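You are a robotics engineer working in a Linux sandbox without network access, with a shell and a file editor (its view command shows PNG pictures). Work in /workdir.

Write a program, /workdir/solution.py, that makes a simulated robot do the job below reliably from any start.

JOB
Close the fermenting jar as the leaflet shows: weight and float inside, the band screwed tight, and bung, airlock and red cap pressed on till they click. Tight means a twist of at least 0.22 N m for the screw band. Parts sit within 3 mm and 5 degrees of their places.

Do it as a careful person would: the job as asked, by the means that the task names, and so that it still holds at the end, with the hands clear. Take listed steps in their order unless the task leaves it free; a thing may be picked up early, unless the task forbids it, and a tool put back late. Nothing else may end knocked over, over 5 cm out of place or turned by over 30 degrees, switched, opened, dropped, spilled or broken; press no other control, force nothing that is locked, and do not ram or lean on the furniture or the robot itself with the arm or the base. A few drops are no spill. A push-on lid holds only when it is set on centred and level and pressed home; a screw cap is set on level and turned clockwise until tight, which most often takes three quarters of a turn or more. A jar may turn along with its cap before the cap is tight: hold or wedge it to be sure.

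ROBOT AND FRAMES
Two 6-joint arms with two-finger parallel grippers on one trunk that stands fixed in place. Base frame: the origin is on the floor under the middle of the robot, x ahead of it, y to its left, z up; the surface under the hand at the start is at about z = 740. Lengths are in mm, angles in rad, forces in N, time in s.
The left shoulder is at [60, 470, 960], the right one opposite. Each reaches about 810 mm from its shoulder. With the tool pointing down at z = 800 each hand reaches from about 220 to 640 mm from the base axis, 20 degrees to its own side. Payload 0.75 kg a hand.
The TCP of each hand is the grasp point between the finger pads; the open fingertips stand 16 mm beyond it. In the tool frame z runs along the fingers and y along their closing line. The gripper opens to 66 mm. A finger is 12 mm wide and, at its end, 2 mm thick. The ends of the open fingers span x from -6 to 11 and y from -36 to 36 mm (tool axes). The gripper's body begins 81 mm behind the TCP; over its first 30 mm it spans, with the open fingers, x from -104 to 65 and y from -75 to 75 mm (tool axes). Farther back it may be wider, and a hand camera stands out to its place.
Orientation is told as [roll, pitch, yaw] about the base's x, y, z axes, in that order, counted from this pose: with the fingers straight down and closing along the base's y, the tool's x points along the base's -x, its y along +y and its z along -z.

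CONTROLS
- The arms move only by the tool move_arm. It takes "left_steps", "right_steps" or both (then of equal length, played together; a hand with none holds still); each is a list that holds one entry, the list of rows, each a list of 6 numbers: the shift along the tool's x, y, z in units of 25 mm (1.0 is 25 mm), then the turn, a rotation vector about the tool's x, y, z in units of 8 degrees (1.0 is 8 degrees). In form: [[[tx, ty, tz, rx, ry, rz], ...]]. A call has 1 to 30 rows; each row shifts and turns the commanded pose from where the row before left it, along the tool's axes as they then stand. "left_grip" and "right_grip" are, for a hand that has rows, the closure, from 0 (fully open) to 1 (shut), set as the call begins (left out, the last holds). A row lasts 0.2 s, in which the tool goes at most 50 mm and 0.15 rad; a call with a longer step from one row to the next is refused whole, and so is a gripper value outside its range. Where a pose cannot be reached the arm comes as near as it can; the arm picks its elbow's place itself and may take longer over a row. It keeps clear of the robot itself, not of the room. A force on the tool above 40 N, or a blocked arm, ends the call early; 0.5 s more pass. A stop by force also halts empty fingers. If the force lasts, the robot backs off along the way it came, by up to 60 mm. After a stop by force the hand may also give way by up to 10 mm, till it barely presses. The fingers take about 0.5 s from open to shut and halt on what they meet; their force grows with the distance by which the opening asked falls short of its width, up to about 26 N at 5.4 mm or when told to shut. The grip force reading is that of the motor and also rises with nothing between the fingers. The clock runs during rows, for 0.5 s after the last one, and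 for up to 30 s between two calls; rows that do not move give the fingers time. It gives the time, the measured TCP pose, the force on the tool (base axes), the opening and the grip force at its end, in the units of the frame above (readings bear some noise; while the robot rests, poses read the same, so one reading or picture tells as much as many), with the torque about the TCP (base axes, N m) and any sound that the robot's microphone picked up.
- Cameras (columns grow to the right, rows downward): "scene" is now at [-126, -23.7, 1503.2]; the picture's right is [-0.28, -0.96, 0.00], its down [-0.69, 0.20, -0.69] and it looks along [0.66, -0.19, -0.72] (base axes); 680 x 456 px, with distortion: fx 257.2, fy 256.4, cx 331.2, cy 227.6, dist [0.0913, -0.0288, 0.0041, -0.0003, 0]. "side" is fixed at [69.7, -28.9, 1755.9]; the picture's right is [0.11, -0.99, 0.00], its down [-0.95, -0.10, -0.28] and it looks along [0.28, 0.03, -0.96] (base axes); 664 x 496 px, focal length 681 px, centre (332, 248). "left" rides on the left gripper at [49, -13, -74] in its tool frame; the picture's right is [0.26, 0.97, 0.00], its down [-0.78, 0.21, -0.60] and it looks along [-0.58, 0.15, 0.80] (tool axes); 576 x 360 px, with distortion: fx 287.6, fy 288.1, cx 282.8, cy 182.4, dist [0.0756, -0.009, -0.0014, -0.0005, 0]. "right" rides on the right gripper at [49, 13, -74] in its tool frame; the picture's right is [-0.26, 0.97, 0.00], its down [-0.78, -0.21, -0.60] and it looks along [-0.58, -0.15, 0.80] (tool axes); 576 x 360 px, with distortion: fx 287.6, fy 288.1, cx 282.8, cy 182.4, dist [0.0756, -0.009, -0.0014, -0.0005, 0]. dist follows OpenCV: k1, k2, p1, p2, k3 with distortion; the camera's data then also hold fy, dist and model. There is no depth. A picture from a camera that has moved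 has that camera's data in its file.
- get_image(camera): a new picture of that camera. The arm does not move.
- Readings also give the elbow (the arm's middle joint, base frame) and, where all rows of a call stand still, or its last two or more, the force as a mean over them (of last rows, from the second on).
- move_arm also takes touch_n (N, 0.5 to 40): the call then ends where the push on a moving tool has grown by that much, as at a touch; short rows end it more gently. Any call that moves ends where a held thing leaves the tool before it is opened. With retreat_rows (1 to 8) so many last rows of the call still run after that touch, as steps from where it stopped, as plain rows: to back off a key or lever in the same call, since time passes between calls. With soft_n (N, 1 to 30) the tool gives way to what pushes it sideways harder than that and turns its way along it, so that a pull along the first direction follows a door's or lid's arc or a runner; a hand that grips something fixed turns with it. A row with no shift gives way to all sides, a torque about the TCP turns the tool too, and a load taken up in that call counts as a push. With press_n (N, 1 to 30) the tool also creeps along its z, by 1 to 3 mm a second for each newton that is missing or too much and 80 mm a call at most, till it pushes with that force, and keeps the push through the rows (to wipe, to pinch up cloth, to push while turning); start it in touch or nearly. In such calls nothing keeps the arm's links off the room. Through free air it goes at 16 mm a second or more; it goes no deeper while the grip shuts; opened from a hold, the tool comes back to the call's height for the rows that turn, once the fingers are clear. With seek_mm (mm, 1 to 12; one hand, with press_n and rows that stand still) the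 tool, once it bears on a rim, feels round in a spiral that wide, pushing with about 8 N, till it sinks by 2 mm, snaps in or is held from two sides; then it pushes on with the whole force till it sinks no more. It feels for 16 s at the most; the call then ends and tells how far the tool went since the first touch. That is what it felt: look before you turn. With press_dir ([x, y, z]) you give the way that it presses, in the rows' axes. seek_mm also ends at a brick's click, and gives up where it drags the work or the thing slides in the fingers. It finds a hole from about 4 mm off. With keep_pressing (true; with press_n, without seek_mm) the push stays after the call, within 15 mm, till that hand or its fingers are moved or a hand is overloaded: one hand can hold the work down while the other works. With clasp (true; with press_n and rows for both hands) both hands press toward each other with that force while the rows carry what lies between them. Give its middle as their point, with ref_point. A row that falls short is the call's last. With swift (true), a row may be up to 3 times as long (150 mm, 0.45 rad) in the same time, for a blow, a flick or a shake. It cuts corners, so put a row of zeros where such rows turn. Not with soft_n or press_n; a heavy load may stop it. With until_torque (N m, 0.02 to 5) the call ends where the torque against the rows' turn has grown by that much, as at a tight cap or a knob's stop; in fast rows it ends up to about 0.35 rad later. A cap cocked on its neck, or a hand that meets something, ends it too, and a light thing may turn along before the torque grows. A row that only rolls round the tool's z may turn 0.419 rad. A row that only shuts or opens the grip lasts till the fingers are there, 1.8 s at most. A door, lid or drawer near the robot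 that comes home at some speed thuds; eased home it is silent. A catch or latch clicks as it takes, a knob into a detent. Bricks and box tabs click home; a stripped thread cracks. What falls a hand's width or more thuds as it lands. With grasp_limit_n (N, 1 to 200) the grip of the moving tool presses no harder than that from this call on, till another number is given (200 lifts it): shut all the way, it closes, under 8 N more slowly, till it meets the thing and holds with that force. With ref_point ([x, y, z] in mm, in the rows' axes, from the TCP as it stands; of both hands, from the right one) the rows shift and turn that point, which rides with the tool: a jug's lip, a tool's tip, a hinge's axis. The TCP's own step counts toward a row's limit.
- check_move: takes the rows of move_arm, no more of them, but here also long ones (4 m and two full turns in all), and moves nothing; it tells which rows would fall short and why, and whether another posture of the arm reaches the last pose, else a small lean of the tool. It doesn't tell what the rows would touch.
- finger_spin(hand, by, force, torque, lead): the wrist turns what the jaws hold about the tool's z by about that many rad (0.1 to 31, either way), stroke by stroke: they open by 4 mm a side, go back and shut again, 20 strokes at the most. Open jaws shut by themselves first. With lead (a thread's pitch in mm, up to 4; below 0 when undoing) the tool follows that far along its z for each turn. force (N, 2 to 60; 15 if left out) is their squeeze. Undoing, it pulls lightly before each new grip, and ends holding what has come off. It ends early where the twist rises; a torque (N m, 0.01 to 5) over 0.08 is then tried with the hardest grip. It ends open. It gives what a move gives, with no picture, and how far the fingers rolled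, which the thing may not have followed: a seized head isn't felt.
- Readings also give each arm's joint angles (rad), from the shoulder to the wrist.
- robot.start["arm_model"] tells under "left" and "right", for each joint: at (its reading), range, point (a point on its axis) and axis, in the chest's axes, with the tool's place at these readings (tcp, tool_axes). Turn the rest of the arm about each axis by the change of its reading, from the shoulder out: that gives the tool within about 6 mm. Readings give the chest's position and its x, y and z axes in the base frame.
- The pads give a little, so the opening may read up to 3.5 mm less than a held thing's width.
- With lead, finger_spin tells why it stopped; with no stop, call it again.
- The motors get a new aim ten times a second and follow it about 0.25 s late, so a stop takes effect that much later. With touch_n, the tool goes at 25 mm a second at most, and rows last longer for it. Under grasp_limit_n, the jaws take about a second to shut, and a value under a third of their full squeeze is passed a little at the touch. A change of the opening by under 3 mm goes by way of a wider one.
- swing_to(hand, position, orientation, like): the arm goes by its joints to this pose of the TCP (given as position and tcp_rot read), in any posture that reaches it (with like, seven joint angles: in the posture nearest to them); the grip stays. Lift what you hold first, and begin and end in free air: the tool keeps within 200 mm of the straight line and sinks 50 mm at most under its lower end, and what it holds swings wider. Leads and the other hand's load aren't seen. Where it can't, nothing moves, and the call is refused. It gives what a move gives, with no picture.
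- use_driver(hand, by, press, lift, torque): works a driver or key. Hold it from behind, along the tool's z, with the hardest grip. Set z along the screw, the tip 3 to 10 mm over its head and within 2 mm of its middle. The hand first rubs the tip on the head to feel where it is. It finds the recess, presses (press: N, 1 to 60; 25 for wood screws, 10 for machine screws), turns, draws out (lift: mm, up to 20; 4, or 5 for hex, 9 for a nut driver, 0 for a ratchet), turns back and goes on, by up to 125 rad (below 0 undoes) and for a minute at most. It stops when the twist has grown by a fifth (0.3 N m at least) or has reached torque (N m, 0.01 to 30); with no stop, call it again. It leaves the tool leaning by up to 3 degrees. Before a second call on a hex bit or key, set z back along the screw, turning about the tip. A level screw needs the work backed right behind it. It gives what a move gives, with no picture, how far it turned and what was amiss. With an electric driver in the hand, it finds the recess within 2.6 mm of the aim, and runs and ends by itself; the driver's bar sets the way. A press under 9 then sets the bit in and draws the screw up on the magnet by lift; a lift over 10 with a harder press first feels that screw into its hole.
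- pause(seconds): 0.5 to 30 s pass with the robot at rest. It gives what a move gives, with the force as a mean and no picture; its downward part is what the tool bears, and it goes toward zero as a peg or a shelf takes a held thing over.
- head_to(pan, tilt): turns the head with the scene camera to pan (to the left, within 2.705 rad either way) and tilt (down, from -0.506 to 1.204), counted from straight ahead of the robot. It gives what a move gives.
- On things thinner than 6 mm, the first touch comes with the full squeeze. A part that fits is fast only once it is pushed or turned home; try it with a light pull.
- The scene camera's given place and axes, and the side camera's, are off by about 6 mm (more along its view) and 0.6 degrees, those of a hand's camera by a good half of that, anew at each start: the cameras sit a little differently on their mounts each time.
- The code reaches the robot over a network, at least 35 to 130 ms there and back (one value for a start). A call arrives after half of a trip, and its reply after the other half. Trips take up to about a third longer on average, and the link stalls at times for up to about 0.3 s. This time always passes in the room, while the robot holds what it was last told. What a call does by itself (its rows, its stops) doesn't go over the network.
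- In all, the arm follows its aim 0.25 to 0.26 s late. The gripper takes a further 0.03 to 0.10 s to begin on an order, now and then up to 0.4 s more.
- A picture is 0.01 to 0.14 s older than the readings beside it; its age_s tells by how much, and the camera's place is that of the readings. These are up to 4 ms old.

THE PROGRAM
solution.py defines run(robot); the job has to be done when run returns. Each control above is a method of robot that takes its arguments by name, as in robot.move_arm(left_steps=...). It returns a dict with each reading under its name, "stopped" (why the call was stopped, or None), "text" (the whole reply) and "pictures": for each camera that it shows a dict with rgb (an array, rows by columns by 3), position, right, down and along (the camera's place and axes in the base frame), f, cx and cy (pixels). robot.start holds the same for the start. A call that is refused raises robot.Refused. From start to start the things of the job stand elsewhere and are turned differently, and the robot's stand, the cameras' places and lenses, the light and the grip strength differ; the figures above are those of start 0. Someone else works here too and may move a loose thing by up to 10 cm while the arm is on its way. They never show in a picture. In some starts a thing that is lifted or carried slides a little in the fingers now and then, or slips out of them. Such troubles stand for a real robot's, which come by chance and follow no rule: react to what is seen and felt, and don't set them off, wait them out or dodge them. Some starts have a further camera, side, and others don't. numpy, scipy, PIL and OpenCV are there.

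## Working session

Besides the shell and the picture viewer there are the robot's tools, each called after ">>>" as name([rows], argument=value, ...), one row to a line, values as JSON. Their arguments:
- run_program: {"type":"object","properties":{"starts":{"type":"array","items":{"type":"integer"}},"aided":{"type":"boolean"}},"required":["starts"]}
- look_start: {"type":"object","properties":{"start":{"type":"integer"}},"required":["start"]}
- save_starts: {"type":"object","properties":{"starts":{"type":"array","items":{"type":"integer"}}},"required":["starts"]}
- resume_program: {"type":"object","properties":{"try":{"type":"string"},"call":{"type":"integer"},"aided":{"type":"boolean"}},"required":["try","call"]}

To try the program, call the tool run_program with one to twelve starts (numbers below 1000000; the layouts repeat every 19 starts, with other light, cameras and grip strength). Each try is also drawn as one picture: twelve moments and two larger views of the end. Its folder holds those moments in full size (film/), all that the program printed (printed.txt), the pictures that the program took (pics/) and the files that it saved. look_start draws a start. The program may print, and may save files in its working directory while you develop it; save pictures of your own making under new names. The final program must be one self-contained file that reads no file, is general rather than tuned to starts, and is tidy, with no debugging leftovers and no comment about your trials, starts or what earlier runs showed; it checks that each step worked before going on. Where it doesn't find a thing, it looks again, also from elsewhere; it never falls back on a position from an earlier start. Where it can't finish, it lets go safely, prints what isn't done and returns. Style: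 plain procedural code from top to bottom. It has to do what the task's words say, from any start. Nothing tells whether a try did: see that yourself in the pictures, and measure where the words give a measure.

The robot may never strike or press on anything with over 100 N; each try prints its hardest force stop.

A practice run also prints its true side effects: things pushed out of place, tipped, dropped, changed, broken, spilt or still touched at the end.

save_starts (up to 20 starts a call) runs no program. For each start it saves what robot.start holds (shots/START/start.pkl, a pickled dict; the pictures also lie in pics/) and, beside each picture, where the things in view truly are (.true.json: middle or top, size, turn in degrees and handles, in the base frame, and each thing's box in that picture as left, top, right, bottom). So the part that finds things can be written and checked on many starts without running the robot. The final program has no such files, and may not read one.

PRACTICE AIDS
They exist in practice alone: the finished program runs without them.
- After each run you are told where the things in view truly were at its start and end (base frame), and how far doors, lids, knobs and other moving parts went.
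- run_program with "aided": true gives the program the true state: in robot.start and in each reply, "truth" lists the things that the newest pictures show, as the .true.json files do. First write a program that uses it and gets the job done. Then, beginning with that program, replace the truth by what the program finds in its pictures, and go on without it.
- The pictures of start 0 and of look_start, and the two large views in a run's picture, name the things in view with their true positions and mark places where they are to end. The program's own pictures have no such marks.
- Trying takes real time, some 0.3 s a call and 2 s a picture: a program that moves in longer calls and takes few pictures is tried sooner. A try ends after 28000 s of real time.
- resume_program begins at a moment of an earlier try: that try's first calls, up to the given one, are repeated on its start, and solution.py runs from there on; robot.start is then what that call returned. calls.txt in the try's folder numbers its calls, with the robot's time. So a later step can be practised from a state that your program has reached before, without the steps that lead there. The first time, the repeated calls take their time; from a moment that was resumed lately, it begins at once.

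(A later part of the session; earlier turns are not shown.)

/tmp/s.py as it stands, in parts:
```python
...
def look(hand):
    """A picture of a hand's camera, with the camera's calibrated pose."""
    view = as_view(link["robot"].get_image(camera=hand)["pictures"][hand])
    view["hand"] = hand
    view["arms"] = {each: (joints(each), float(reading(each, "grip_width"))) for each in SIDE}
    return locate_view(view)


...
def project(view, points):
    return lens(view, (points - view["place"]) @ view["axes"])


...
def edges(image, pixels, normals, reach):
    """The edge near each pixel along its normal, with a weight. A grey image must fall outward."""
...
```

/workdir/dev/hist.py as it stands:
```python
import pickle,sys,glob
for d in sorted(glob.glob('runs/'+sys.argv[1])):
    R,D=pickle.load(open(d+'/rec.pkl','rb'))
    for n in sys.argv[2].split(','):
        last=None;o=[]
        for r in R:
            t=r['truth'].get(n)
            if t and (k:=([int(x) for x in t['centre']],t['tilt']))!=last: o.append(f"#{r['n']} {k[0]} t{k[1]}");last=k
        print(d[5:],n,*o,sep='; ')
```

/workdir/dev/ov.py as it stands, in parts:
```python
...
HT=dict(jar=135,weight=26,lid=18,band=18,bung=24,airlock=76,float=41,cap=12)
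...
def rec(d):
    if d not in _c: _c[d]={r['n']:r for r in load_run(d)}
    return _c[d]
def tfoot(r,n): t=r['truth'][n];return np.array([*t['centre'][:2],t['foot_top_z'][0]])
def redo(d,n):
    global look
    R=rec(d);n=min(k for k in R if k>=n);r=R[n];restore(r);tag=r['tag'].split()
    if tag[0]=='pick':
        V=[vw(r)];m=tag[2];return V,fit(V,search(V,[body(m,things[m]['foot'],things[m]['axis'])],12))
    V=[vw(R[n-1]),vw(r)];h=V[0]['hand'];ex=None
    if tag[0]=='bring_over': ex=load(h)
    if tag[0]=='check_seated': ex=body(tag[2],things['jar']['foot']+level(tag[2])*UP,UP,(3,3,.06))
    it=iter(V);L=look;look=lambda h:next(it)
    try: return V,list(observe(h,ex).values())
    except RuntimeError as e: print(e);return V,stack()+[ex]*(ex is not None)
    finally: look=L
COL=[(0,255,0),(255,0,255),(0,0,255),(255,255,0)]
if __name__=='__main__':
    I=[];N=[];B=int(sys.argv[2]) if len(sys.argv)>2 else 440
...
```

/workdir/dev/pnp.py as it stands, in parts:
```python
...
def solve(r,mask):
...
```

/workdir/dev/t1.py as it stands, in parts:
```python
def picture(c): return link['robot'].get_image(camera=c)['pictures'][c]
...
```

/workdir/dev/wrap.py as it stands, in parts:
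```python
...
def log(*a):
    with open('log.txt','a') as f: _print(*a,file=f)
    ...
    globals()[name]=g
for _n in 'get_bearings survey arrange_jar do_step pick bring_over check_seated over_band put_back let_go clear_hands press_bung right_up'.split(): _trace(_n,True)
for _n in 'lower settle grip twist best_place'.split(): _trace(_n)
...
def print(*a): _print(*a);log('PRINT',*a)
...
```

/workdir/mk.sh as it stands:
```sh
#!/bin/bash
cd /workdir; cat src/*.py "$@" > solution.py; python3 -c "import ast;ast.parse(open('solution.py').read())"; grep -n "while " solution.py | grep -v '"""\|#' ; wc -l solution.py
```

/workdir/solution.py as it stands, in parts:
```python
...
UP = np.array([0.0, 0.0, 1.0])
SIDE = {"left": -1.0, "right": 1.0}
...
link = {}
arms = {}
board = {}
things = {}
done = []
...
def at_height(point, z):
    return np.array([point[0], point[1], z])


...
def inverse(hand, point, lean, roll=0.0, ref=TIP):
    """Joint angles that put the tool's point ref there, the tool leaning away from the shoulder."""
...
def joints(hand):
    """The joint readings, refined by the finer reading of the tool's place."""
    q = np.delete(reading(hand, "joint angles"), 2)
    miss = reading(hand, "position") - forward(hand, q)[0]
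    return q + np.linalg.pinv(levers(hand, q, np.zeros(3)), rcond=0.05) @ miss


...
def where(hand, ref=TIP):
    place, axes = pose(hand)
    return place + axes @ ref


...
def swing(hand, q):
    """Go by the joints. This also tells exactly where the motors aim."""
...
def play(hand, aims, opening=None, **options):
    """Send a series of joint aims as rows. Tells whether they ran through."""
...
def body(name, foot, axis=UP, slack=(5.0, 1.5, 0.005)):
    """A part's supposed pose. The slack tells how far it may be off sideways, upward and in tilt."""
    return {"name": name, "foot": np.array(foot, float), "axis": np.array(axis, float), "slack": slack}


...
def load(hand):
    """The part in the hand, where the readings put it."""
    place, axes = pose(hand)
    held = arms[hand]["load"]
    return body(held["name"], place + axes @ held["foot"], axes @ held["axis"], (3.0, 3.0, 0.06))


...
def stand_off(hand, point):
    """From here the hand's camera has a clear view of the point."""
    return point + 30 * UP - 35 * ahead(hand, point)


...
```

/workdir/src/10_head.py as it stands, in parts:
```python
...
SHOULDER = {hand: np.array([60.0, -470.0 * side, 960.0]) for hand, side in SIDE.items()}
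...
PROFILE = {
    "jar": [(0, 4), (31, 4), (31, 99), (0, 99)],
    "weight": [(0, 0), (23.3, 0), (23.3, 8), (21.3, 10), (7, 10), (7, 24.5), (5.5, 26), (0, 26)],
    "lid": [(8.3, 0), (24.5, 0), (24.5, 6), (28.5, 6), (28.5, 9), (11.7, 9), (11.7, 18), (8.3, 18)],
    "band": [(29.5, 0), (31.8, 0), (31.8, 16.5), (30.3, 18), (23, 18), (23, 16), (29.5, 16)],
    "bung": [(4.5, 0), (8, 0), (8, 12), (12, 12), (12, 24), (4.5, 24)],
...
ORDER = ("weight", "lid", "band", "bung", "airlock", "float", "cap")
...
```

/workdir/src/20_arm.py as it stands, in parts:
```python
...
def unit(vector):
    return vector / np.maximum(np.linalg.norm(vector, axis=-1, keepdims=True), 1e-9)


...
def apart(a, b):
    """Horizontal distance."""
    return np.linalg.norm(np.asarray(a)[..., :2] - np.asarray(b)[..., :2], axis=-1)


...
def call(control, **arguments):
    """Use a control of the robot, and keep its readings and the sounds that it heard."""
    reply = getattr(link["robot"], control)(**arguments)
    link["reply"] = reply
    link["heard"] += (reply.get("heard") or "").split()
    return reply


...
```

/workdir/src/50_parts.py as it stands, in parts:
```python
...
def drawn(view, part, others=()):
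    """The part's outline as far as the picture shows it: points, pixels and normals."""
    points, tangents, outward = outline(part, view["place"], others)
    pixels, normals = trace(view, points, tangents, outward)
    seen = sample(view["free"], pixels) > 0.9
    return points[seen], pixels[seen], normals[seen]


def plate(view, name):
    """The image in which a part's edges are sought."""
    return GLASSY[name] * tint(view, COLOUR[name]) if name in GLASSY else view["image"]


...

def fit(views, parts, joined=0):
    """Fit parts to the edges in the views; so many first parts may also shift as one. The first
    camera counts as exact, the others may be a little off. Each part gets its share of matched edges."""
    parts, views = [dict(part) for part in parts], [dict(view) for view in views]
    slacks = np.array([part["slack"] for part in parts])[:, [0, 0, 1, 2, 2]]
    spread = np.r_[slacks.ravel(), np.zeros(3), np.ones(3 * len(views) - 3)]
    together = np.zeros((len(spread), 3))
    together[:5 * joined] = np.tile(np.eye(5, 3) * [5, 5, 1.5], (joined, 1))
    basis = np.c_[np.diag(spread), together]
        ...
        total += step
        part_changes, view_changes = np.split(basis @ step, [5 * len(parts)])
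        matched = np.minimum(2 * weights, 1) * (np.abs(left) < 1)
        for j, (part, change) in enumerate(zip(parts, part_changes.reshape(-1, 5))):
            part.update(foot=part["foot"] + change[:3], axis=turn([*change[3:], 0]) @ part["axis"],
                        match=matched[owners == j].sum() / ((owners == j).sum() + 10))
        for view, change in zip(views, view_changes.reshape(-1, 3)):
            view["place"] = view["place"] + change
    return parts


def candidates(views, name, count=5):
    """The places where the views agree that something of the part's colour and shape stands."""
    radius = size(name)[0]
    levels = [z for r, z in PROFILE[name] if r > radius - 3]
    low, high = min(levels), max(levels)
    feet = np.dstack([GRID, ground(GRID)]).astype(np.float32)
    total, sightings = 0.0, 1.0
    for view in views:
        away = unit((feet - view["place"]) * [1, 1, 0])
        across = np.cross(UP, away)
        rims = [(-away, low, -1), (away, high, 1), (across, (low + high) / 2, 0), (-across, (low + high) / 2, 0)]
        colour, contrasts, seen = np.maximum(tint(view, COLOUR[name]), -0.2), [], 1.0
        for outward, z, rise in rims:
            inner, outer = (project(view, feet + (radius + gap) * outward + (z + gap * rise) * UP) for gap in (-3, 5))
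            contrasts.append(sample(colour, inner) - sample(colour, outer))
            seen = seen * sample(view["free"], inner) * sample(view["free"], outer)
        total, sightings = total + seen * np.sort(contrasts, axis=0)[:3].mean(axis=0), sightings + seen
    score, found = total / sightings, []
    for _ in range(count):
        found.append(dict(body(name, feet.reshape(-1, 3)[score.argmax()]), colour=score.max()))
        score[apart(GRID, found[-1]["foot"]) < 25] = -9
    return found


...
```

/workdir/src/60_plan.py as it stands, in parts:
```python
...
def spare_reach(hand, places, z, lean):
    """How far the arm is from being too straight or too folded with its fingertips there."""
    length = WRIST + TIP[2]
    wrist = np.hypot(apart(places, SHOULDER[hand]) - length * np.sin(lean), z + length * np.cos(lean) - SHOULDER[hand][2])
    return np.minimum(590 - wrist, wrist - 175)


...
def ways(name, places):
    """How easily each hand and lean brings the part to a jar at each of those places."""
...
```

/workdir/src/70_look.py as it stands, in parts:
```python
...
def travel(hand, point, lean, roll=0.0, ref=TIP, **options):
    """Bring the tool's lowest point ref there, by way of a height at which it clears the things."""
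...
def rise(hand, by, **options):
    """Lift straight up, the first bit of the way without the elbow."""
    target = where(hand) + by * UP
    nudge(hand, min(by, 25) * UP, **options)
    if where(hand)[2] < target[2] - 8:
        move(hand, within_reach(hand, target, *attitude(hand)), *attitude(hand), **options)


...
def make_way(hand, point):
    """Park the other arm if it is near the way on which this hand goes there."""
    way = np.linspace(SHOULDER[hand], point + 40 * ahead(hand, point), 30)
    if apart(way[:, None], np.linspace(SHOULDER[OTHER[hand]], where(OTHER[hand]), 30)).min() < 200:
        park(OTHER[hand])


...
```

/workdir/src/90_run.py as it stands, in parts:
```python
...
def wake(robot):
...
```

```bash
cd /workdir && cat > dev/resume.py <<'EOF'
# python3 dev/resume.py RUN N body.py : builds solution.py that restores the state saved at picture <= N
import pickle,sys,subprocess
R,D=pickle.load(open('runs/'+sys.argv[1]+'/rec.pkl','rb'))
r=[r for r in R if r['n']<=int(sys.argv[2])][-1]
open('/tmp/res.py','w').write(f'''
import pickle
def rewake(robot):
    link.update(robot=robot,reply=robot.start,heard=[])
    s=pickle.loads({pickle.dumps(r['state'])!r})
    arms.update(s[0]);board.update(s[1]);things.update(s[2]);done[:]=s[3]
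    for h in SIDE: swing(h,joints(h))
'''+open(sys.argv[3]).read())
subprocess.run(['./mk.sh','/tmp/res.py','dev/wrap.py'])
EOF
sed -i 's/ grep -n "while " solution.py.* wc/ grep -n "^ *while " solution.py; wc/' mk.sh
cat > /tmp/b.py <<'EOF'
def run(robot):
    rewake(robot);h='right'
    b=things['bung']['foot'];p=stand_off(h,b+24*UP);a=where(h)
    path=list(np.linspace(a,at_height(p,910),8)[1:])+list(np.linspace(at_height(p,910),p,10)[1:])
    picture('scene')
    for k,x in enumerate(path):
        play(h,[inverse(h,x,0.7)-arms[h]['offset']+arms[h]['lead'].mean(0)]);picture('scene');t=TRUTH['bung'];log(link['reply']['clock'],where(h),t['centre'],t['yaw'],t['tilt'])
EOF
python3 dev/resume.py 037_start8 275 /tmp/b.py
```

```text
1332 solution.py
```

>>> resume_program(try="037_start8", call=275, aided=true)

```text
start 8: the program ran to its end; ended at 406 s after 2 calls; force stops 0; side effects: none; picture: runs/038_start8/film.png
truly, at the start (base frame, mm): fermenting jar middle [403.0, 103.0, 807.0], turned 56.0 degrees; pickling weight middle [325.0, -20.0, 771.0], turned -91.0 degrees; airlock lid middle [404.0, -22.0, 767.0], turned -91.0 degrees; airlock float middle [318.0, -79.0, 779.0], turned -91.0 degrees; screw band middle [397.0, -106.0, 767.0], turned -91.0 degrees; rubber bung middle [508.0, -113.0, 752.0], turned -28.0 degrees; airlock middle [485.0, -299.0, 778.0], turned 49.0 degrees; airlock cap middle [320.0, -193.0, 764.0], turned -91.0 degrees; airlock parts board middle [362.0, -106.0, 749.0], turned -91.0 degrees
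truly, at the end (base frame, mm): fermenting jar middle [403.0, 120.0, 807.0], turned -40.0 degrees; pickling weight middle [402.0, 119.0, 852.0], turned -169.0 degrees; airlock lid middle [403.0, 120.0, 878.0], turned 166.0 degrees; airlock float middle [318.0, -79.0, 779.0], turned -91.0 degrees; screw band middle [403.0, 120.0, 871.0], turned 88.0 degrees; rubber bung middle [508.0, -113.0, 752.0], turned -28.0 degrees; airlock middle [485.0, -299.0, 778.0], turned 49.0 degrees; airlock cap middle [320.0, -193.0, 764.0], turned -91.0 degrees; airlock parts board middle [362.0, -106.0, 749.0], turned -91.0 degrees; fermenting jar leaflet middle [711.0, 171.0, 873.0], turned -106.0 degrees
```

```bash
cd /workdir; cat runs/038*/log.txt
```

```text
Traceback (most recent call last):
  File "solution.py", line 1330, in run
    try: _run(_R(robot))
         ~~~~^^^^^^^^^^^
  File "solution.py", line 1259, in run
    picture('scene')
    ^^^^^^^
NameError: name 'picture' is not defined

END 406 real 604
```

```bash
cd /workdir && echo "def picture(c): return link['robot'].get_image(camera=c)['pictures'][c]" >> dev/wrap.py; python3 dev/resume.py 037_start8 275 /tmp/b.py
```

```text
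1333 solution.py
```

>>> resume_program(try="037_start8", call=275, aided=true)

```text
start 8: the program ran to its end; ended at 419 s after 35 calls; force stops 0; side effects: none; picture: runs/039_start8/film.png
truly, at the start (base frame, mm): fermenting jar middle [403.0, 103.0, 807.0], turned 56.0 degrees; pickling weight middle [325.0, -20.0, 771.0], turned -91.0 degrees; airlock lid middle [404.0, -22.0, 767.0], turned -91.0 degrees; airlock float middle [318.0, -79.0, 779.0], turned -91.0 degrees; screw band middle [397.0, -106.0, 767.0], turned -91.0 degrees; rubber bung middle [508.0, -113.0, 752.0], turned -28.0 degrees; airlock middle [485.0, -299.0, 778.0], turned 49.0 degrees; airlock cap middle [320.0, -193.0, 764.0], turned -91.0 degrees; airlock parts board middle [362.0, -106.0, 749.0], turned -91.0 degrees
truly, at the end (base frame, mm): fermenting jar middle [403.0, 120.0, 807.0], turned -40.0 degrees; pickling weight middle [402.0, 119.0, 852.0], turned -169.0 degrees; airlock lid middle [403.0, 120.0, 878.0], turned 166.0 degrees; airlock float middle [318.0, -79.0, 779.0], turned -91.0 degrees; screw band middle [403.0, 120.0, 871.0], turned 88.0 degrees; rubber bung middle [557.0, -99.0, 752.0], turned -160.0 degrees; airlock middle [485.0, -299.0, 778.0], turned 49.0 degrees; airlock cap middle [320.0, -193.0, 764.0], turned -91.0 degrees; airlock parts board middle [362.0, -106.0, 749.0], turned -91.0 degrees; fermenting jar leaflet middle [711.0, 171.0, 873.0], turned -106.0 degrees
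```

```bash
cd /workdir; cat runs/039*/log.txt
```

```text
406.6 [ 312.8 -107.5  919.6] [508.0, -113.0, 752.0] -28.0 0
407.5 [ 339.8 -115.9  921.8] [508.0, -113.0, 752.0] -28.0 0
408.3 [ 367.2 -123.2  919.7] [508.0, -113.0, 752.0] -28.0 0
409.3 [ 397.5 -126.9  919.2] [508.0, -113.0, 752.0] -28.0 0
410.1 [ 426.6 -133.4  917. ] [508.0, -113.0, 752.0] -28.0 0
411.0 [ 454.2 -138.2  915.4] [508.0, -113.0, 752.0] -28.0 0
411.8 [ 481.1 -142.1  914.4] [508.0, -113.0, 752.0] -28.0 0
412.7 [ 484.6 -139.8  907.6] [508.0, -113.0, 752.0] -28.0 0
413.5 [ 484.7 -139.5  893.1] [508.0, -113.0, 752.0] -28.0 0
414.3 [ 485.5 -138.5  880.4] [508.0, -113.0, 752.0] -28.0 0
415.2 [ 484.7 -137.8  866.6] [508.0, -113.0, 752.0] -28.0 0
416.0 [ 483.8 -138.   854. ] [508.0, -113.0, 752.0] -28.0 0
416.8 [ 484.4 -138.8  840.9] [508.0, -113.0, 752.0] -28.0 0
417.6 [ 484.6 -139.2  828.2] [508.0, -113.0, 752.0] -28.0 0
418.5 [ 484.2 -138.9  813.7] [509.0, -113.0, 752.0] -28.0 0
419.3 [ 484.6 -137.5  801.3] [557.0, -99.0, 752.0] -160.0 180
END 419 real 43
```

```bash
cd /workdir
cat > /tmp/b.py <<'EOF'
def run(robot):
    wake(robot);call('head_to',pan=0.0,tilt=0.9);picture('scene')
    for n in ('jar',)+ORDER: things[n]=body(n,tfoot(n))
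    for n in ('jar',)+ORDER:
        if n=='jar': h,l='left',.5
        else:
            w=ways(n,np.array([330.,400]) if 0 else things['jar']['foot']);p=things[n]['foot']
            h=min(SIDE,key=lambda h:apart(p,SHOULDER[h]));l=next((l for l in(.2,.4,.6,.8) if spare_reach(h,p,900,l)>10),.8)
        a=dict(TRUTH[n]);make_way(h,things[n]['foot']);travel(h,things[n]['foot']+(HT[n]+(0 if n=='jar' else 15))*UP+(10*UP if n=='jar' else 0),l);call('pause',seconds=1.5);picture('scene');t=TRUTH[n]
        if apart(a['centre'],t['centre'])>3: log('SHOVED',n,a['centre'],t['centre'],'%.0f'%apart(a['centre'],t['centre']),t['tilt'],t['foot_top_z']);things[n]=body(n,tfoot(n));look(h)
        if n=='jar': rise(h,30)
EOF
./mk.sh /tmp/b.py dev/wrap.py
```

```text
1330 solution.py
```

>>> run_program(starts=[101,102,103,104,105,106,107,108,109,110,111,5], aided=true)

```text
start 101: the program ran to its end; ended at 67 s after 44 calls; force stops 0; side effects: none; picture: runs/040_start101/film.png
truly, at the start (base frame, mm): fermenting jar middle [432.0, 89.0, 807.0], turned 116.0 degrees; pickling weight middle [334.0, -116.0, 771.0], turned -101.0 degrees; airlock lid middle [413.0, -131.0, 767.0], turned -101.0 degrees; airlock float middle [318.0, -174.0, 779.0], turned -101.0 degrees; screw band middle [391.0, -214.0, 767.0], turned -101.0 degrees; rubber bung middle [359.0, -397.0, 752.0], turned -70.0 degrees; airlock middle [473.0, -23.0, 778.0], turned -92.0 degrees; airlock cap middle [301.0, -285.0, 764.0], turned -101.0 degrees; airlock parts board middle [357.0, -207.0, 749.0], turned -101.0 degrees; fermenting jar leaflet middle [630.0, 89.0, 873.0], turned -82.0 degrees
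truly, at the end (base frame, mm): fermenting jar middle [432.0, 89.0, 807.0], turned 116.0 degrees; pickling weight middle [334.0, -116.0, 771.0], turned -101.0 degrees; airlock lid middle [413.0, -131.0, 767.0], turned -101.0 degrees; airlock float middle [318.0, -174.0, 779.0], turned -101.0 degrees; screw band middle [391.0, -214.0, 767.0], turned -101.0 degrees; rubber bung middle [359.0, -397.0, 752.0], turned -70.0 degrees; airlock middle [473.0, -23.0, 778.0], turned -92.0 degrees; airlock cap middle [301.0, -285.0, 764.0], turned -101.0 degrees; airlock parts board middle [357.0, -207.0, 749.0], turned -101.0 degrees; shipping label middle [495.0, 670.0, 815.0], turned -90.0 degrees; label feeder middle [521.0, 670.0, 777.0], turned -90.0 degrees

start 102: the program ran to its end; ended at 77 s after 46 calls; force stops 0; side effects: none; picture: runs/040_start102/film.png
truly, at the start (base frame, mm): fermenting jar middle [467.0, 195.0, 807.0], turned 45.0 degrees; pickling weight middle [331.0, 37.0, 771.0], turned -81.0 degrees; airlock lid middle [410.0, 49.0, 767.0], turned -81.0 degrees; airlock float middle [335.0, -23.0, 779.0], turned -81.0 degrees; screw band middle [418.0, -36.0, 767.0], turned -81.0 degrees; rubber bung middle [533.0, 23.0, 752.0], turned -142.0 degrees; airlock middle [559.0, -243.0, 778.0], turned 170.0 degrees; airlock cap middle [357.0, -134.0, 764.0], turned -81.0 degrees; airlock parts board middle [383.0, -41.0, 749.0], turned -81.0 degrees; fermenting jar leaflet middle [680.0, 204.0, 873.0], turned -85.0 degrees
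truly, at the end (base frame, mm): fermenting jar middle [467.0, 195.0, 807.0], turned 45.0 degrees; pickling weight middle [331.0, 37.0, 771.0], turned -81.0 degrees; airlock lid middle [410.0, 49.0, 767.0], turned -81.0 degrees; airlock float middle [335.0, -23.0, 779.0], turned -81.0 degrees; screw band middle [418.0, -36.0, 767.0], turned -81.0 degrees; rubber bung middle [533.0, 23.0, 752.0], turned -142.0 degrees; airlock middle [559.0, -243.0, 778.0], turned 170.0 degrees; airlock cap middle [357.0, -134.0, 764.0], turned -81.0 degrees; airlock parts board middle [383.0, -41.0, 749.0], turned -81.0 degrees

start 103: the program ran to its end; ended at 65 s after 44 calls; force stops 0; side effects: none; picture: runs/040_start103/film.png
truly, at the start (base frame, mm): fermenting jar middle [403.0, 103.0, 807.0], turned 56.0 degrees; pickling weight middle [325.0, -20.0, 771.0], turned -91.0 degrees; airlock lid middle [404.0, -22.0, 767.0], turned -91.0 degrees; airlock float middle [318.0, -79.0, 779.0], turned -91.0 degrees; screw band middle [397.0, -106.0, 767.0], turned -91.0 degrees; rubber bung middle [508.0, -113.0, 752.0], turned -28.0 degrees; airlock middle [485.0, -299.0, 778.0], turned 49.0 degrees; airlock cap middle [320.0, -193.0, 764.0], turned -91.0 degrees; airlock parts board middle [362.0, -106.0, 749.0], turned -91.0 degrees; fermenting jar leaflet middle [711.0, 171.0, 873.0], turned -106.0 degrees
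truly, at the end (base frame, mm): fermenting jar middle [403.0, 103.0, 807.0], turned 56.0 degrees; pickling weight middle [325.0, -20.0, 771.0], turned -91.0 degrees; airlock lid middle [404.0, -22.0, 767.0], turned -91.0 degrees; airlock float middle [318.0, -79.0, 779.0], turned -91.0 degrees; screw band middle [397.0, -106.0, 767.0], turned -91.0 degrees; rubber bung middle [508.0, -113.0, 752.0], turned -28.0 degrees; airlock middle [485.0, -299.0, 778.0], turned 49.0 degrees; airlock cap middle [320.0, -193.0, 764.0], turned -91.0 degrees; airlock parts board middle [362.0, -106.0, 749.0], turned -91.0 degrees; shipping label middle [545.0, 720.0, 815.0], turned -90.0 degrees

start 104: the program ran to its end; ended at 66 s after 45 calls; force stops 0; side effects: none; picture: runs/040_start104/film.png
truly, at the start (base frame, mm): fermenting jar middle [357.0, 11.0, 807.0], turned -113.0 degrees; pickling weight middle [390.0, -125.0, 771.0], turned -90.0 degrees; airlock lid middle [470.0, -125.0, 767.0], turned -90.0 degrees; airlock float middle [385.0, -185.0, 779.0], turned -90.0 degrees; screw band middle [465.0, -210.0, 767.0], turned -90.0 degrees; rubber bung middle [390.0, -235.0, 758.0], turned -90.0 degrees; airlock middle [293.0, -260.0, 778.0], turned 119.0 degrees; airlock cap middle [390.0, -298.0, 764.0], turned -90.0 degrees; airlock parts board middle [430.0, -210.0, 749.0], turned -90.0 degrees; fermenting jar leaflet middle [752.0, 81.0, 873.0], turned -104.0 degrees
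truly, at the end (base frame, mm): fermenting jar middle [357.0, 11.0, 807.0], turned -113.0 degrees; pickling weight middle [390.0, -125.0, 771.0], turned -90.0 degrees; airlock lid middle [470.0, -125.0, 767.0], turned -90.0 degrees; airlock float middle [385.0, -185.0, 779.0], turned -90.0 degrees; screw band middle [455.0, -267.0, 767.0], turned -75.0 degrees; rubber bung middle [390.0, -235.0, 758.0], turned -90.0 degrees; airlock middle [293.0, -260.0, 778.0], turned 119.0 degrees; airlock cap middle [390.0, -298.0, 764.0], turned -90.0 degrees; airlock parts board middle [430.0, -210.0, 749.0], turned -90.0 degrees; shipping label middle [545.0, 670.0, 815.0], turned -90.0 degrees; label feeder middle [571.0, 670.0, 777.0], turned -90.0 degrees

start 105: the program ran to its end; ended at 63 s after 44 calls; force stops 0; side effects: none; picture: runs/040_start105/film.png
truly, at the start (base frame, mm): fermenting jar middle [479.0, 200.0, 807.0], turned -85.0 degrees; pickling weight middle [303.0, -17.0, 771.0], turned -88.0 degrees; airlock lid middle [383.0, -14.0, 767.0], turned -88.0 degrees; airlock float middle [300.0, -77.0, 779.0], turned -88.0 degrees; screw band middle [381.0, -99.0, 767.0], turned -88.0 degrees; rubber bung middle [512.0, -67.0, 752.0], turned -26.0 degrees; airlock middle [518.0, -173.0, 778.0], turned 176.0 degrees; airlock cap middle [309.0, -190.0, 764.0], turned -88.0 degrees; airlock parts board middle [346.0, -101.0, 749.0], turned -88.0 degrees; fermenting jar leaflet middle [698.0, 256.0, 873.0], turned -78.0 degrees
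truly, at the end (base frame, mm): fermenting jar middle [479.0, 200.0, 807.0], turned -85.0 degrees; pickling weight middle [303.0, -17.0, 771.0], turned -88.0 degrees; airlock lid middle [383.0, -14.0, 767.0], turned -88.0 degrees; airlock float middle [300.0, -77.0, 779.0], turned -88.0 degrees; screw band middle [381.0, -99.0, 767.0], turned -88.0 degrees; rubber bung middle [512.0, -67.0, 752.0], turned -26.0 degrees; airlock middle [518.0, -173.0, 778.0], turned 176.0 degrees; airlock cap middle [309.0, -190.0, 764.0], turned -88.0 degrees; airlock parts board middle [346.0, -101.0, 749.0], turned -88.0 degrees

start 106: the program ran to its end; ended at 63 s after 43 calls; force stops 0; side effects: none; picture: runs/040_start106/film.png
truly, at the start (base frame, mm): fermenting jar middle [396.0, 228.0, 807.0], turned -142.0 degrees; pickling weight middle [305.0, -115.0, 771.0], turned -80.0 degrees; airlock lid middle [384.0, -101.0, 767.0], turned -80.0 degrees; airlock float middle [311.0, -175.0, 779.0], turned -80.0 degrees; screw band middle [395.0, -185.0, 767.0], turned -80.0 degrees; rubber bung middle [292.0, -9.0, 752.0], turned -149.0 degrees; airlock middle [420.0, -2.0, 778.0], turned -173.0 degrees; airlock cap middle [337.0, -285.0, 764.0], turned -80.0 degrees; airlock parts board middle [360.0, -192.0, 749.0], turned -80.0 degrees; fermenting jar leaflet middle [620.0, 142.0, 873.0], turned -81.0 degrees
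truly, at the end (base frame, mm): fermenting jar middle [396.0, 228.0, 807.0], turned -142.0 degrees; pickling weight middle [305.0, -115.0, 771.0], turned -80.0 degrees; airlock lid middle [384.0, -101.0, 767.0], turned -80.0 degrees; airlock float middle [311.0, -175.0, 779.0], turned -80.0 degrees; screw band middle [395.0, -185.0, 767.0], turned -80.0 degrees; rubber bung middle [292.0, -9.0, 752.0], turned -149.0 degrees; airlock middle [420.0, -2.0, 778.0], turned -173.0 degrees; airlock cap middle [337.0, -285.0, 764.0], turned -80.0 degrees; airlock parts board middle [360.0, -192.0, 749.0], turned -80.0 degrees; fermenting jar leaflet middle [620.0, 142.0, 873.0], turned -81.0 degrees

start 107: the program ran to its end; ended at 70 s after 44 calls; force stops 0; side effects: none; picture: runs/040_start107/film.png
truly, at the start (base frame, mm): fermenting jar middle [440.0, 88.0, 807.0], turned 105.0 degrees; pickling weight middle [306.0, -82.0, 771.0], turned -79.0 degrees; airlock lid middle [384.0, -66.0, 767.0], turned -79.0 degrees; airlock float middle [313.0, -142.0, 779.0], turned -79.0 degrees; screw band middle [396.0, -151.0, 767.0], turned -79.0 degrees; rubber bung middle [559.0, -95.0, 752.0], turned 96.0 degrees; airlock middle [569.0, -13.0, 778.0], turned -79.0 degrees; airlock cap middle [340.0, -252.0, 764.0], turned -79.0 degrees; airlock parts board middle [362.0, -158.0, 749.0], turned -79.0 degrees
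truly, at the end (base frame, mm): fermenting jar middle [440.0, 88.0, 807.0], turned 105.0 degrees; pickling weight middle [306.0, -82.0, 771.0], turned -79.0 degrees; airlock lid middle [384.0, -66.0, 767.0], turned -79.0 degrees; airlock float middle [313.0, -142.0, 779.0], turned -79.0 degrees; screw band middle [396.0, -151.0, 767.0], turned -79.0 degrees; rubber bung middle [559.0, -95.0, 752.0], turned 96.0 degrees; airlock middle [569.0, -13.0, 778.0], turned -79.0 degrees; airlock cap middle [340.0, -252.0, 764.0], turned -79.0 degrees; airlock parts board middle [362.0, -158.0, 749.0], turned -79.0 degrees; shipping label middle [545.0, 720.0, 815.0], turned -90.0 degrees

start 108: the program ran to its end; ended at 64 s after 44 calls; force stops 0; side effects: none; picture: runs/040_start108/film.png
truly, at the start (base frame, mm): fermenting jar middle [395.0, 173.0, 807.0], turned 71.0 degrees; pickling weight middle [332.0, -17.0, 771.0], turned -101.0 degrees; airlock lid middle [411.0, -32.0, 767.0], turned -101.0 degrees; airlock float middle [316.0, -76.0, 779.0], turned -101.0 degrees; screw band middle [390.0, -115.0, 767.0], turned -101.0 degrees; rubber bung middle [538.0, 152.0, 752.0], turned -97.0 degrees; airlock middle [564.0, -270.0, 778.0], turned -168.0 degrees; airlock cap middle [301.0, -188.0, 764.0], turned -101.0 degrees; airlock parts board middle [356.0, -108.0, 749.0], turned -101.0 degrees
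truly, at the end (base frame, mm): fermenting jar middle [395.0, 173.0, 807.0], turned 71.0 degrees; pickling weight middle [332.0, -17.0, 771.0], turned -101.0 degrees; airlock lid middle [411.0, -32.0, 767.0], turned -101.0 degrees; airlock float middle [316.0, -76.0, 779.0], turned -101.0 degrees; screw band middle [361.0, -109.0, 767.0], turned -101.0 degrees; rubber bung middle [538.0, 152.0, 752.0], turned -97.0 degrees; airlock middle [564.0, -270.0, 778.0], turned -168.0 degrees; airlock cap middle [301.0, -188.0, 764.0], turned -101.0 degrees; airlock parts board middle [356.0, -108.0, 749.0], turned -101.0 degrees; fermenting jar leaflet middle [735.0, 12.0, 873.0], turned -98.0 degrees

start 109: the program ran to its end; ended at 69 s after 44 calls; force stops 0; side effects: none; picture: runs/040_start109/film.png
truly, at the start (base frame, mm): fermenting jar middle [376.0, 96.0, 807.0], turned 91.0 degrees; pickling weight middle [335.0, -113.0, 771.0], turned -90.0 degrees; airlock lid middle [415.0, -114.0, 767.0], turned -90.0 degrees; airlock float middle [330.0, -173.0, 779.0], turned -90.0 degrees; screw band middle [410.0, -199.0, 767.0], turned -90.0 degrees; rubber bung middle [551.0, -110.0, 752.0], turned 107.0 degrees; airlock middle [455.0, 47.0, 778.0], turned -80.0 degrees; airlock cap middle [334.0, -286.0, 764.0], turned -90.0 degrees; airlock parts board middle [375.0, -199.0, 749.0], turned -90.0 degrees; fermenting jar leaflet middle [763.0, 132.0, 873.0], turned -85.0 degrees
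truly, at the end (base frame, mm): fermenting jar middle [376.0, 96.0, 807.0], turned 91.0 degrees; pickling weight middle [335.0, -113.0, 771.0], turned -90.0 degrees; airlock lid middle [415.0, -114.0, 767.0], turned -90.0 degrees; airlock float middle [330.0, -173.0, 779.0], turned -90.0 degrees; screw band middle [410.0, -199.0, 767.0], turned -90.0 degrees; rubber bung middle [551.0, -110.0, 752.0], turned 107.0 degrees; airlock middle [455.0, 47.0, 778.0], turned -80.0 degrees; airlock cap middle [334.0, -286.0, 764.0], turned -90.0 degrees; airlock parts board middle [375.0, -199.0, 749.0], turned -90.0 degrees; fermenting jar leaflet middle [763.0, 132.0, 873.0], turned -85.0 degrees

start 110: the program ran to its end; ended at 64 s after 43 calls; force stops 0; side effects: none; picture: runs/040_start110/film.png
truly, at the start (base frame, mm): fermenting jar middle [415.0, 114.0, 807.0], turned 130.0 degrees; pickling weight middle [288.0, -57.0, 771.0], turned -88.0 degrees; airlock lid middle [367.0, -54.0, 767.0], turned -88.0 degrees; airlock float middle [285.0, -117.0, 779.0], turned -88.0 degrees; screw band middle [366.0, -139.0, 767.0], turned -88.0 degrees; rubber bung middle [316.0, 175.0, 752.0], turned 69.0 degrees; airlock middle [523.0, -109.0, 778.0], turned -57.0 degrees; airlock cap middle [295.0, -230.0, 764.0], turned -88.0 degrees; airlock parts board middle [331.0, -140.0, 749.0], turned -88.0 degrees; fermenting jar leaflet middle [669.0, 217.0, 873.0], turned -96.0 degrees
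truly, at the end (base frame, mm): fermenting jar middle [415.0, 114.0, 807.0], turned 130.0 degrees; pickling weight middle [288.0, -57.0, 771.0], turned -88.0 degrees; airlock lid middle [367.0, -54.0, 767.0], turned -88.0 degrees; airlock float middle [285.0, -117.0, 779.0], turned -88.0 degrees; screw band middle [366.0, -139.0, 767.0], turned -88.0 degrees; rubber bung middle [316.0, 175.0, 752.0], turned 69.0 degrees; airlock middle [523.0, -109.0, 778.0], turned -57.0 degrees; airlock cap middle [295.0, -230.0, 764.0], turned -88.0 degrees; airlock parts board middle [331.0, -140.0, 749.0], turned -88.0 degrees; fermenting jar leaflet middle [669.0, 217.0, 873.0], turned -96.0 degrees

start 111: the program ran to its end; ended at 72 s after 44 calls; force stops 0; side effects: none; picture: runs/040_start111/film.png
truly, at the start (base frame, mm): fermenting jar middle [495.0, 36.0, 807.0], turned -127.0 degrees; pickling weight middle [290.0, -18.0, 771.0], turned -90.0 degrees; airlock lid middle [370.0, -18.0, 767.0], turned -90.0 degrees; airlock float middle [284.0, -78.0, 779.0], turned -90.0 degrees; screw band middle [364.0, -103.0, 767.0], turned -90.0 degrees; rubber bung middle [479.0, -71.0, 752.0], turned 22.0 degrees; airlock middle [360.0, -388.0, 778.0], turned -85.0 degrees; airlock cap middle [289.0, -191.0, 764.0], turned -90.0 degrees; airlock parts board middle [329.0, -103.0, 749.0], turned -90.0 degrees; fermenting jar leaflet middle [700.0, 206.0, 873.0], turned -77.0 degrees
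truly, at the end (base frame, mm): fermenting jar middle [495.0, 36.0, 807.0], turned -127.0 degrees; pickling weight middle [290.0, -18.0, 771.0], turned -90.0 degrees; airlock lid middle [370.0, -18.0, 767.0], turned -90.0 degrees; airlock float middle [284.0, -78.0, 779.0], turned -90.0 degrees; screw band middle [364.0, -103.0, 767.0], turned -90.0 degrees; rubber bung middle [479.0, -71.0, 752.0], turned 22.0 degrees; airlock middle [360.0, -388.0, 778.0], turned -85.0 degrees; airlock cap middle [289.0, -191.0, 764.0], turned -90.0 degrees; airlock parts board middle [329.0, -103.0, 749.0], turned -90.0 degrees; shipping label middle [495.0, 720.0, 815.0], turned -90.0 degrees

start 5: the program ran to its end; ended at 60 s after 42 calls; force stops 0; side effects: none; picture: runs/040_start5/film.png
truly, at the start (base frame, mm): fermenting jar middle [434.0, 244.0, 807.0], turned 171.0 degrees; pickling weight middle [345.0, -95.0, 771.0], turned -89.0 degrees; airlock lid middle [425.0, -93.0, 767.0], turned -89.0 degrees; airlock float middle [341.0, -155.0, 779.0], turned -89.0 degrees; screw band middle [422.0, -178.0, 767.0], turned -89.0 degrees; rubber bung middle [291.0, -12.0, 752.0], turned -144.0 degrees; airlock middle [436.0, 142.0, 778.0], turned 38.0 degrees; airlock cap middle [349.0, -268.0, 764.0], turned -89.0 degrees; airlock parts board middle [387.0, -179.0, 749.0], turned -89.0 degrees; fermenting jar leaflet middle [667.0, 113.0, 873.0], turned -107.0 degrees
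truly, at the end (base frame, mm): fermenting jar middle [434.0, 244.0, 807.0], turned 171.0 degrees; pickling weight middle [345.0, -95.0, 771.0], turned -89.0 degrees; airlock lid middle [425.0, -93.0, 767.0], turned -89.0 degrees; airlock float middle [341.0, -155.0, 779.0], turned -89.0 degrees; screw band middle [422.0, -178.0, 767.0], turned -89.0 degrees; rubber bung middle [291.0, -12.0, 752.0], turned -144.0 degrees; airlock middle [436.0, 142.0, 778.0], turned 38.0 degrees; airlock cap middle [349.0, -268.0, 764.0], turned -89.0 degrees; airlock parts board middle [387.0, -179.0, 749.0], turned -89.0 degrees; fermenting jar leaflet middle [667.0, 113.0, 873.0], turned -107.0 degrees
```

```bash
cd /workdir; grep -v END runs/040*/log.txt | cut -c1-160
```

```text
runs/040_start104/log.txt:SHOVED band [465.0, -210.0, 767.0] [455.0, -267.0, 767.0] 58 0 [758.0, 776.0]
runs/040_start108/log.txt:SHOVED band [390.0, -115.0, 767.0] [361.0, -109.0, 767.0] 30 0 [758.0, 776.0]
```

```bash
cd /workdir
cat > dev/prof.py <<'EOF'
exec(open('dev/ov.py').read().split("if __name__")[0])
src=open('src/50_parts.py').read();a=src.index('def fit(');b=src.index('def candidates(')
exec(src[a:b].replace('    return parts','    global FV;FV=views\n    return parts'))
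def events(pat):
    for d in sorted(glob.glob('runs/'+pat)):
        d=d[5:];R=rec(d)
        for n,r in R.items():
            t=r['tag'].split()[0] if r['tag'] else ''
            if t=='pick' or (t in('bring_over','check_seated','over_band','do_step') and n-1 in R): yield d,n,r
if __name__=='__main__':
  A={}
  for d,n,r in events(sys.argv[1]):
    V,P=redo(d,n)
    for p in P:
        if p.get('match',0)<.45 or p['name'] not in sys.argv[2].split(','): continue
        C=np.array(PROFILE[p['name']],float)
        for v in FV:
            X,uv,nr=drawn(v,p,P)
            if len(X)<8: continue
            f,w=edges(plate(v,p['name']),uv,nr,3.5);m=((f-uv)*nr).sum(1)
            z=(X-p['foot'])@p['axis'];e=X-p['foot']-z[:,None]*p['axis'];rr=np.linalg.norm(e,axis=1);e=unit(e)
            J=np.array([((project(v,X+.1*s)-uv)*nr).sum(1)*10 for s in(e,p['axis'])]).T
            for i in range(len(X)):
                dd=np.hypot(C[:,0]-rr[i],C[:,1]-z[i]);key=tuple(C[dd.argmin()]) if dd.min()<.01 else (round(rr[i],1),-1)
                A.setdefault((p['name'],*key),[]).append((*J[i],m[i],w[i]))
  for k in sorted(A):
    a=np.array(A[k]);x=np.zeros(2)
    for _ in range(10): t=a[:,3]/(1+((a[:,2]-a[:,:2]@x)/.8)**2);H=(a[:,:2].T*t)@a[:,:2]+np.eye(2)*3;x=np.linalg.solve(H,(a[:,:2].T*t)@a[:,2])
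    print(k[0],*map(float,k[1:]),'n',len(a),'w %.2f'%a[:,3].mean(),'in %.2f'%np.mean((abs(a[:,2]-a[:,:2]@x)<.7)*(a[:,3]>.2)),'dr %.2f dz %.2f'%tuple(x))
EOF
python3 dev/prof.py '037*' jar,weight,lid,band
```

```text
band 23.0 16.0 n 504 w 0.88 in 0.60 dr 0.68 dz -0.25
band 23.0 18.0 n 1056 w 0.98 in 0.78 dr 0.23 dz -0.01
band 29.5 0.0 n 222 w 0.92 in 0.91 dr 0.15 dz -0.12
band 30.3 18.0 n 481 w 0.96 in 0.89 dr 0.11 dz -0.14
band 31.8 -1.0 n 266 w 1.00 in 0.77 dr -0.04 dz -0.00
band 31.8 0.0 n 719 w 0.98 in 0.83 dr -0.09 dz -0.03
band 31.8 16.5 n 304 w 0.97 in 0.69 dr -0.16 dz 0.01
jar 31.0 -1.0 n 3371 w 0.90 in 0.75 dr 0.16 dz -0.00
jar 31.0 4.0 n 1038 w 0.97 in 0.69 dr -0.97 dz -0.22
jar 31.0 99.0 n 1246 w 0.67 in 0.45 dr -0.01 dz -0.45
lid 8.3 0.0 n 18 w 0.50 in 0.06 dr -0.22 dz 0.04
lid 8.3 18.0 n 512 w 0.91 in 0.62 dr -0.89 dz -0.88
lid 11.7 -1.0 n 161 w 0.62 in 0.50 dr 0.12 dz 0.00
lid 11.7 9.0 n 323 w 0.90 in 0.82 dr 0.17 dz -0.02
lid 11.7 18.0 n 693 w 0.71 in 0.50 dr 0.30 dz 0.12
lid 24.5 -1.0 n 6 w 1.00 in 0.17 dr -0.01 dz -0.00
lid 24.5 0.0 n 629 w 0.96 in 0.66 dr -0.14 dz 0.58
lid 28.5 6.0 n 832 w 0.95 in 0.78 dr -0.09 dz -0.26
lid 28.5 9.0 n 1545 w 0.86 in 0.66 dr 0.05 dz 0.05
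weight 5.5 26.0 n 56 w 0.98 in 0.79 dr 0.13 dz -0.80
weight 7.0 -1.0 n 303 w 0.87 in 0.72 dr 0.02 dz 0.00
weight 7.0 10.0 n 398 w 0.88 in 0.77 dr -0.10 dz -0.12
weight 7.0 24.5 n 81 w 0.95 in 0.62 dr 0.07 dz -0.58
weight 21.3 10.0 n 354 w 0.95 in 0.94 dr 0.11 dz -0.08
weight 23.3 -1.0 n 301 w 0.94 in 0.72 dr -0.05 dz -0.00
weight 23.3 0.0 n 1109 w 0.97 in 0.83 dr -0.16 dz -0.09
weight 23.3 8.0 n 605 w 0.94 in 0.70 dr 0.16 dz -0.37
```

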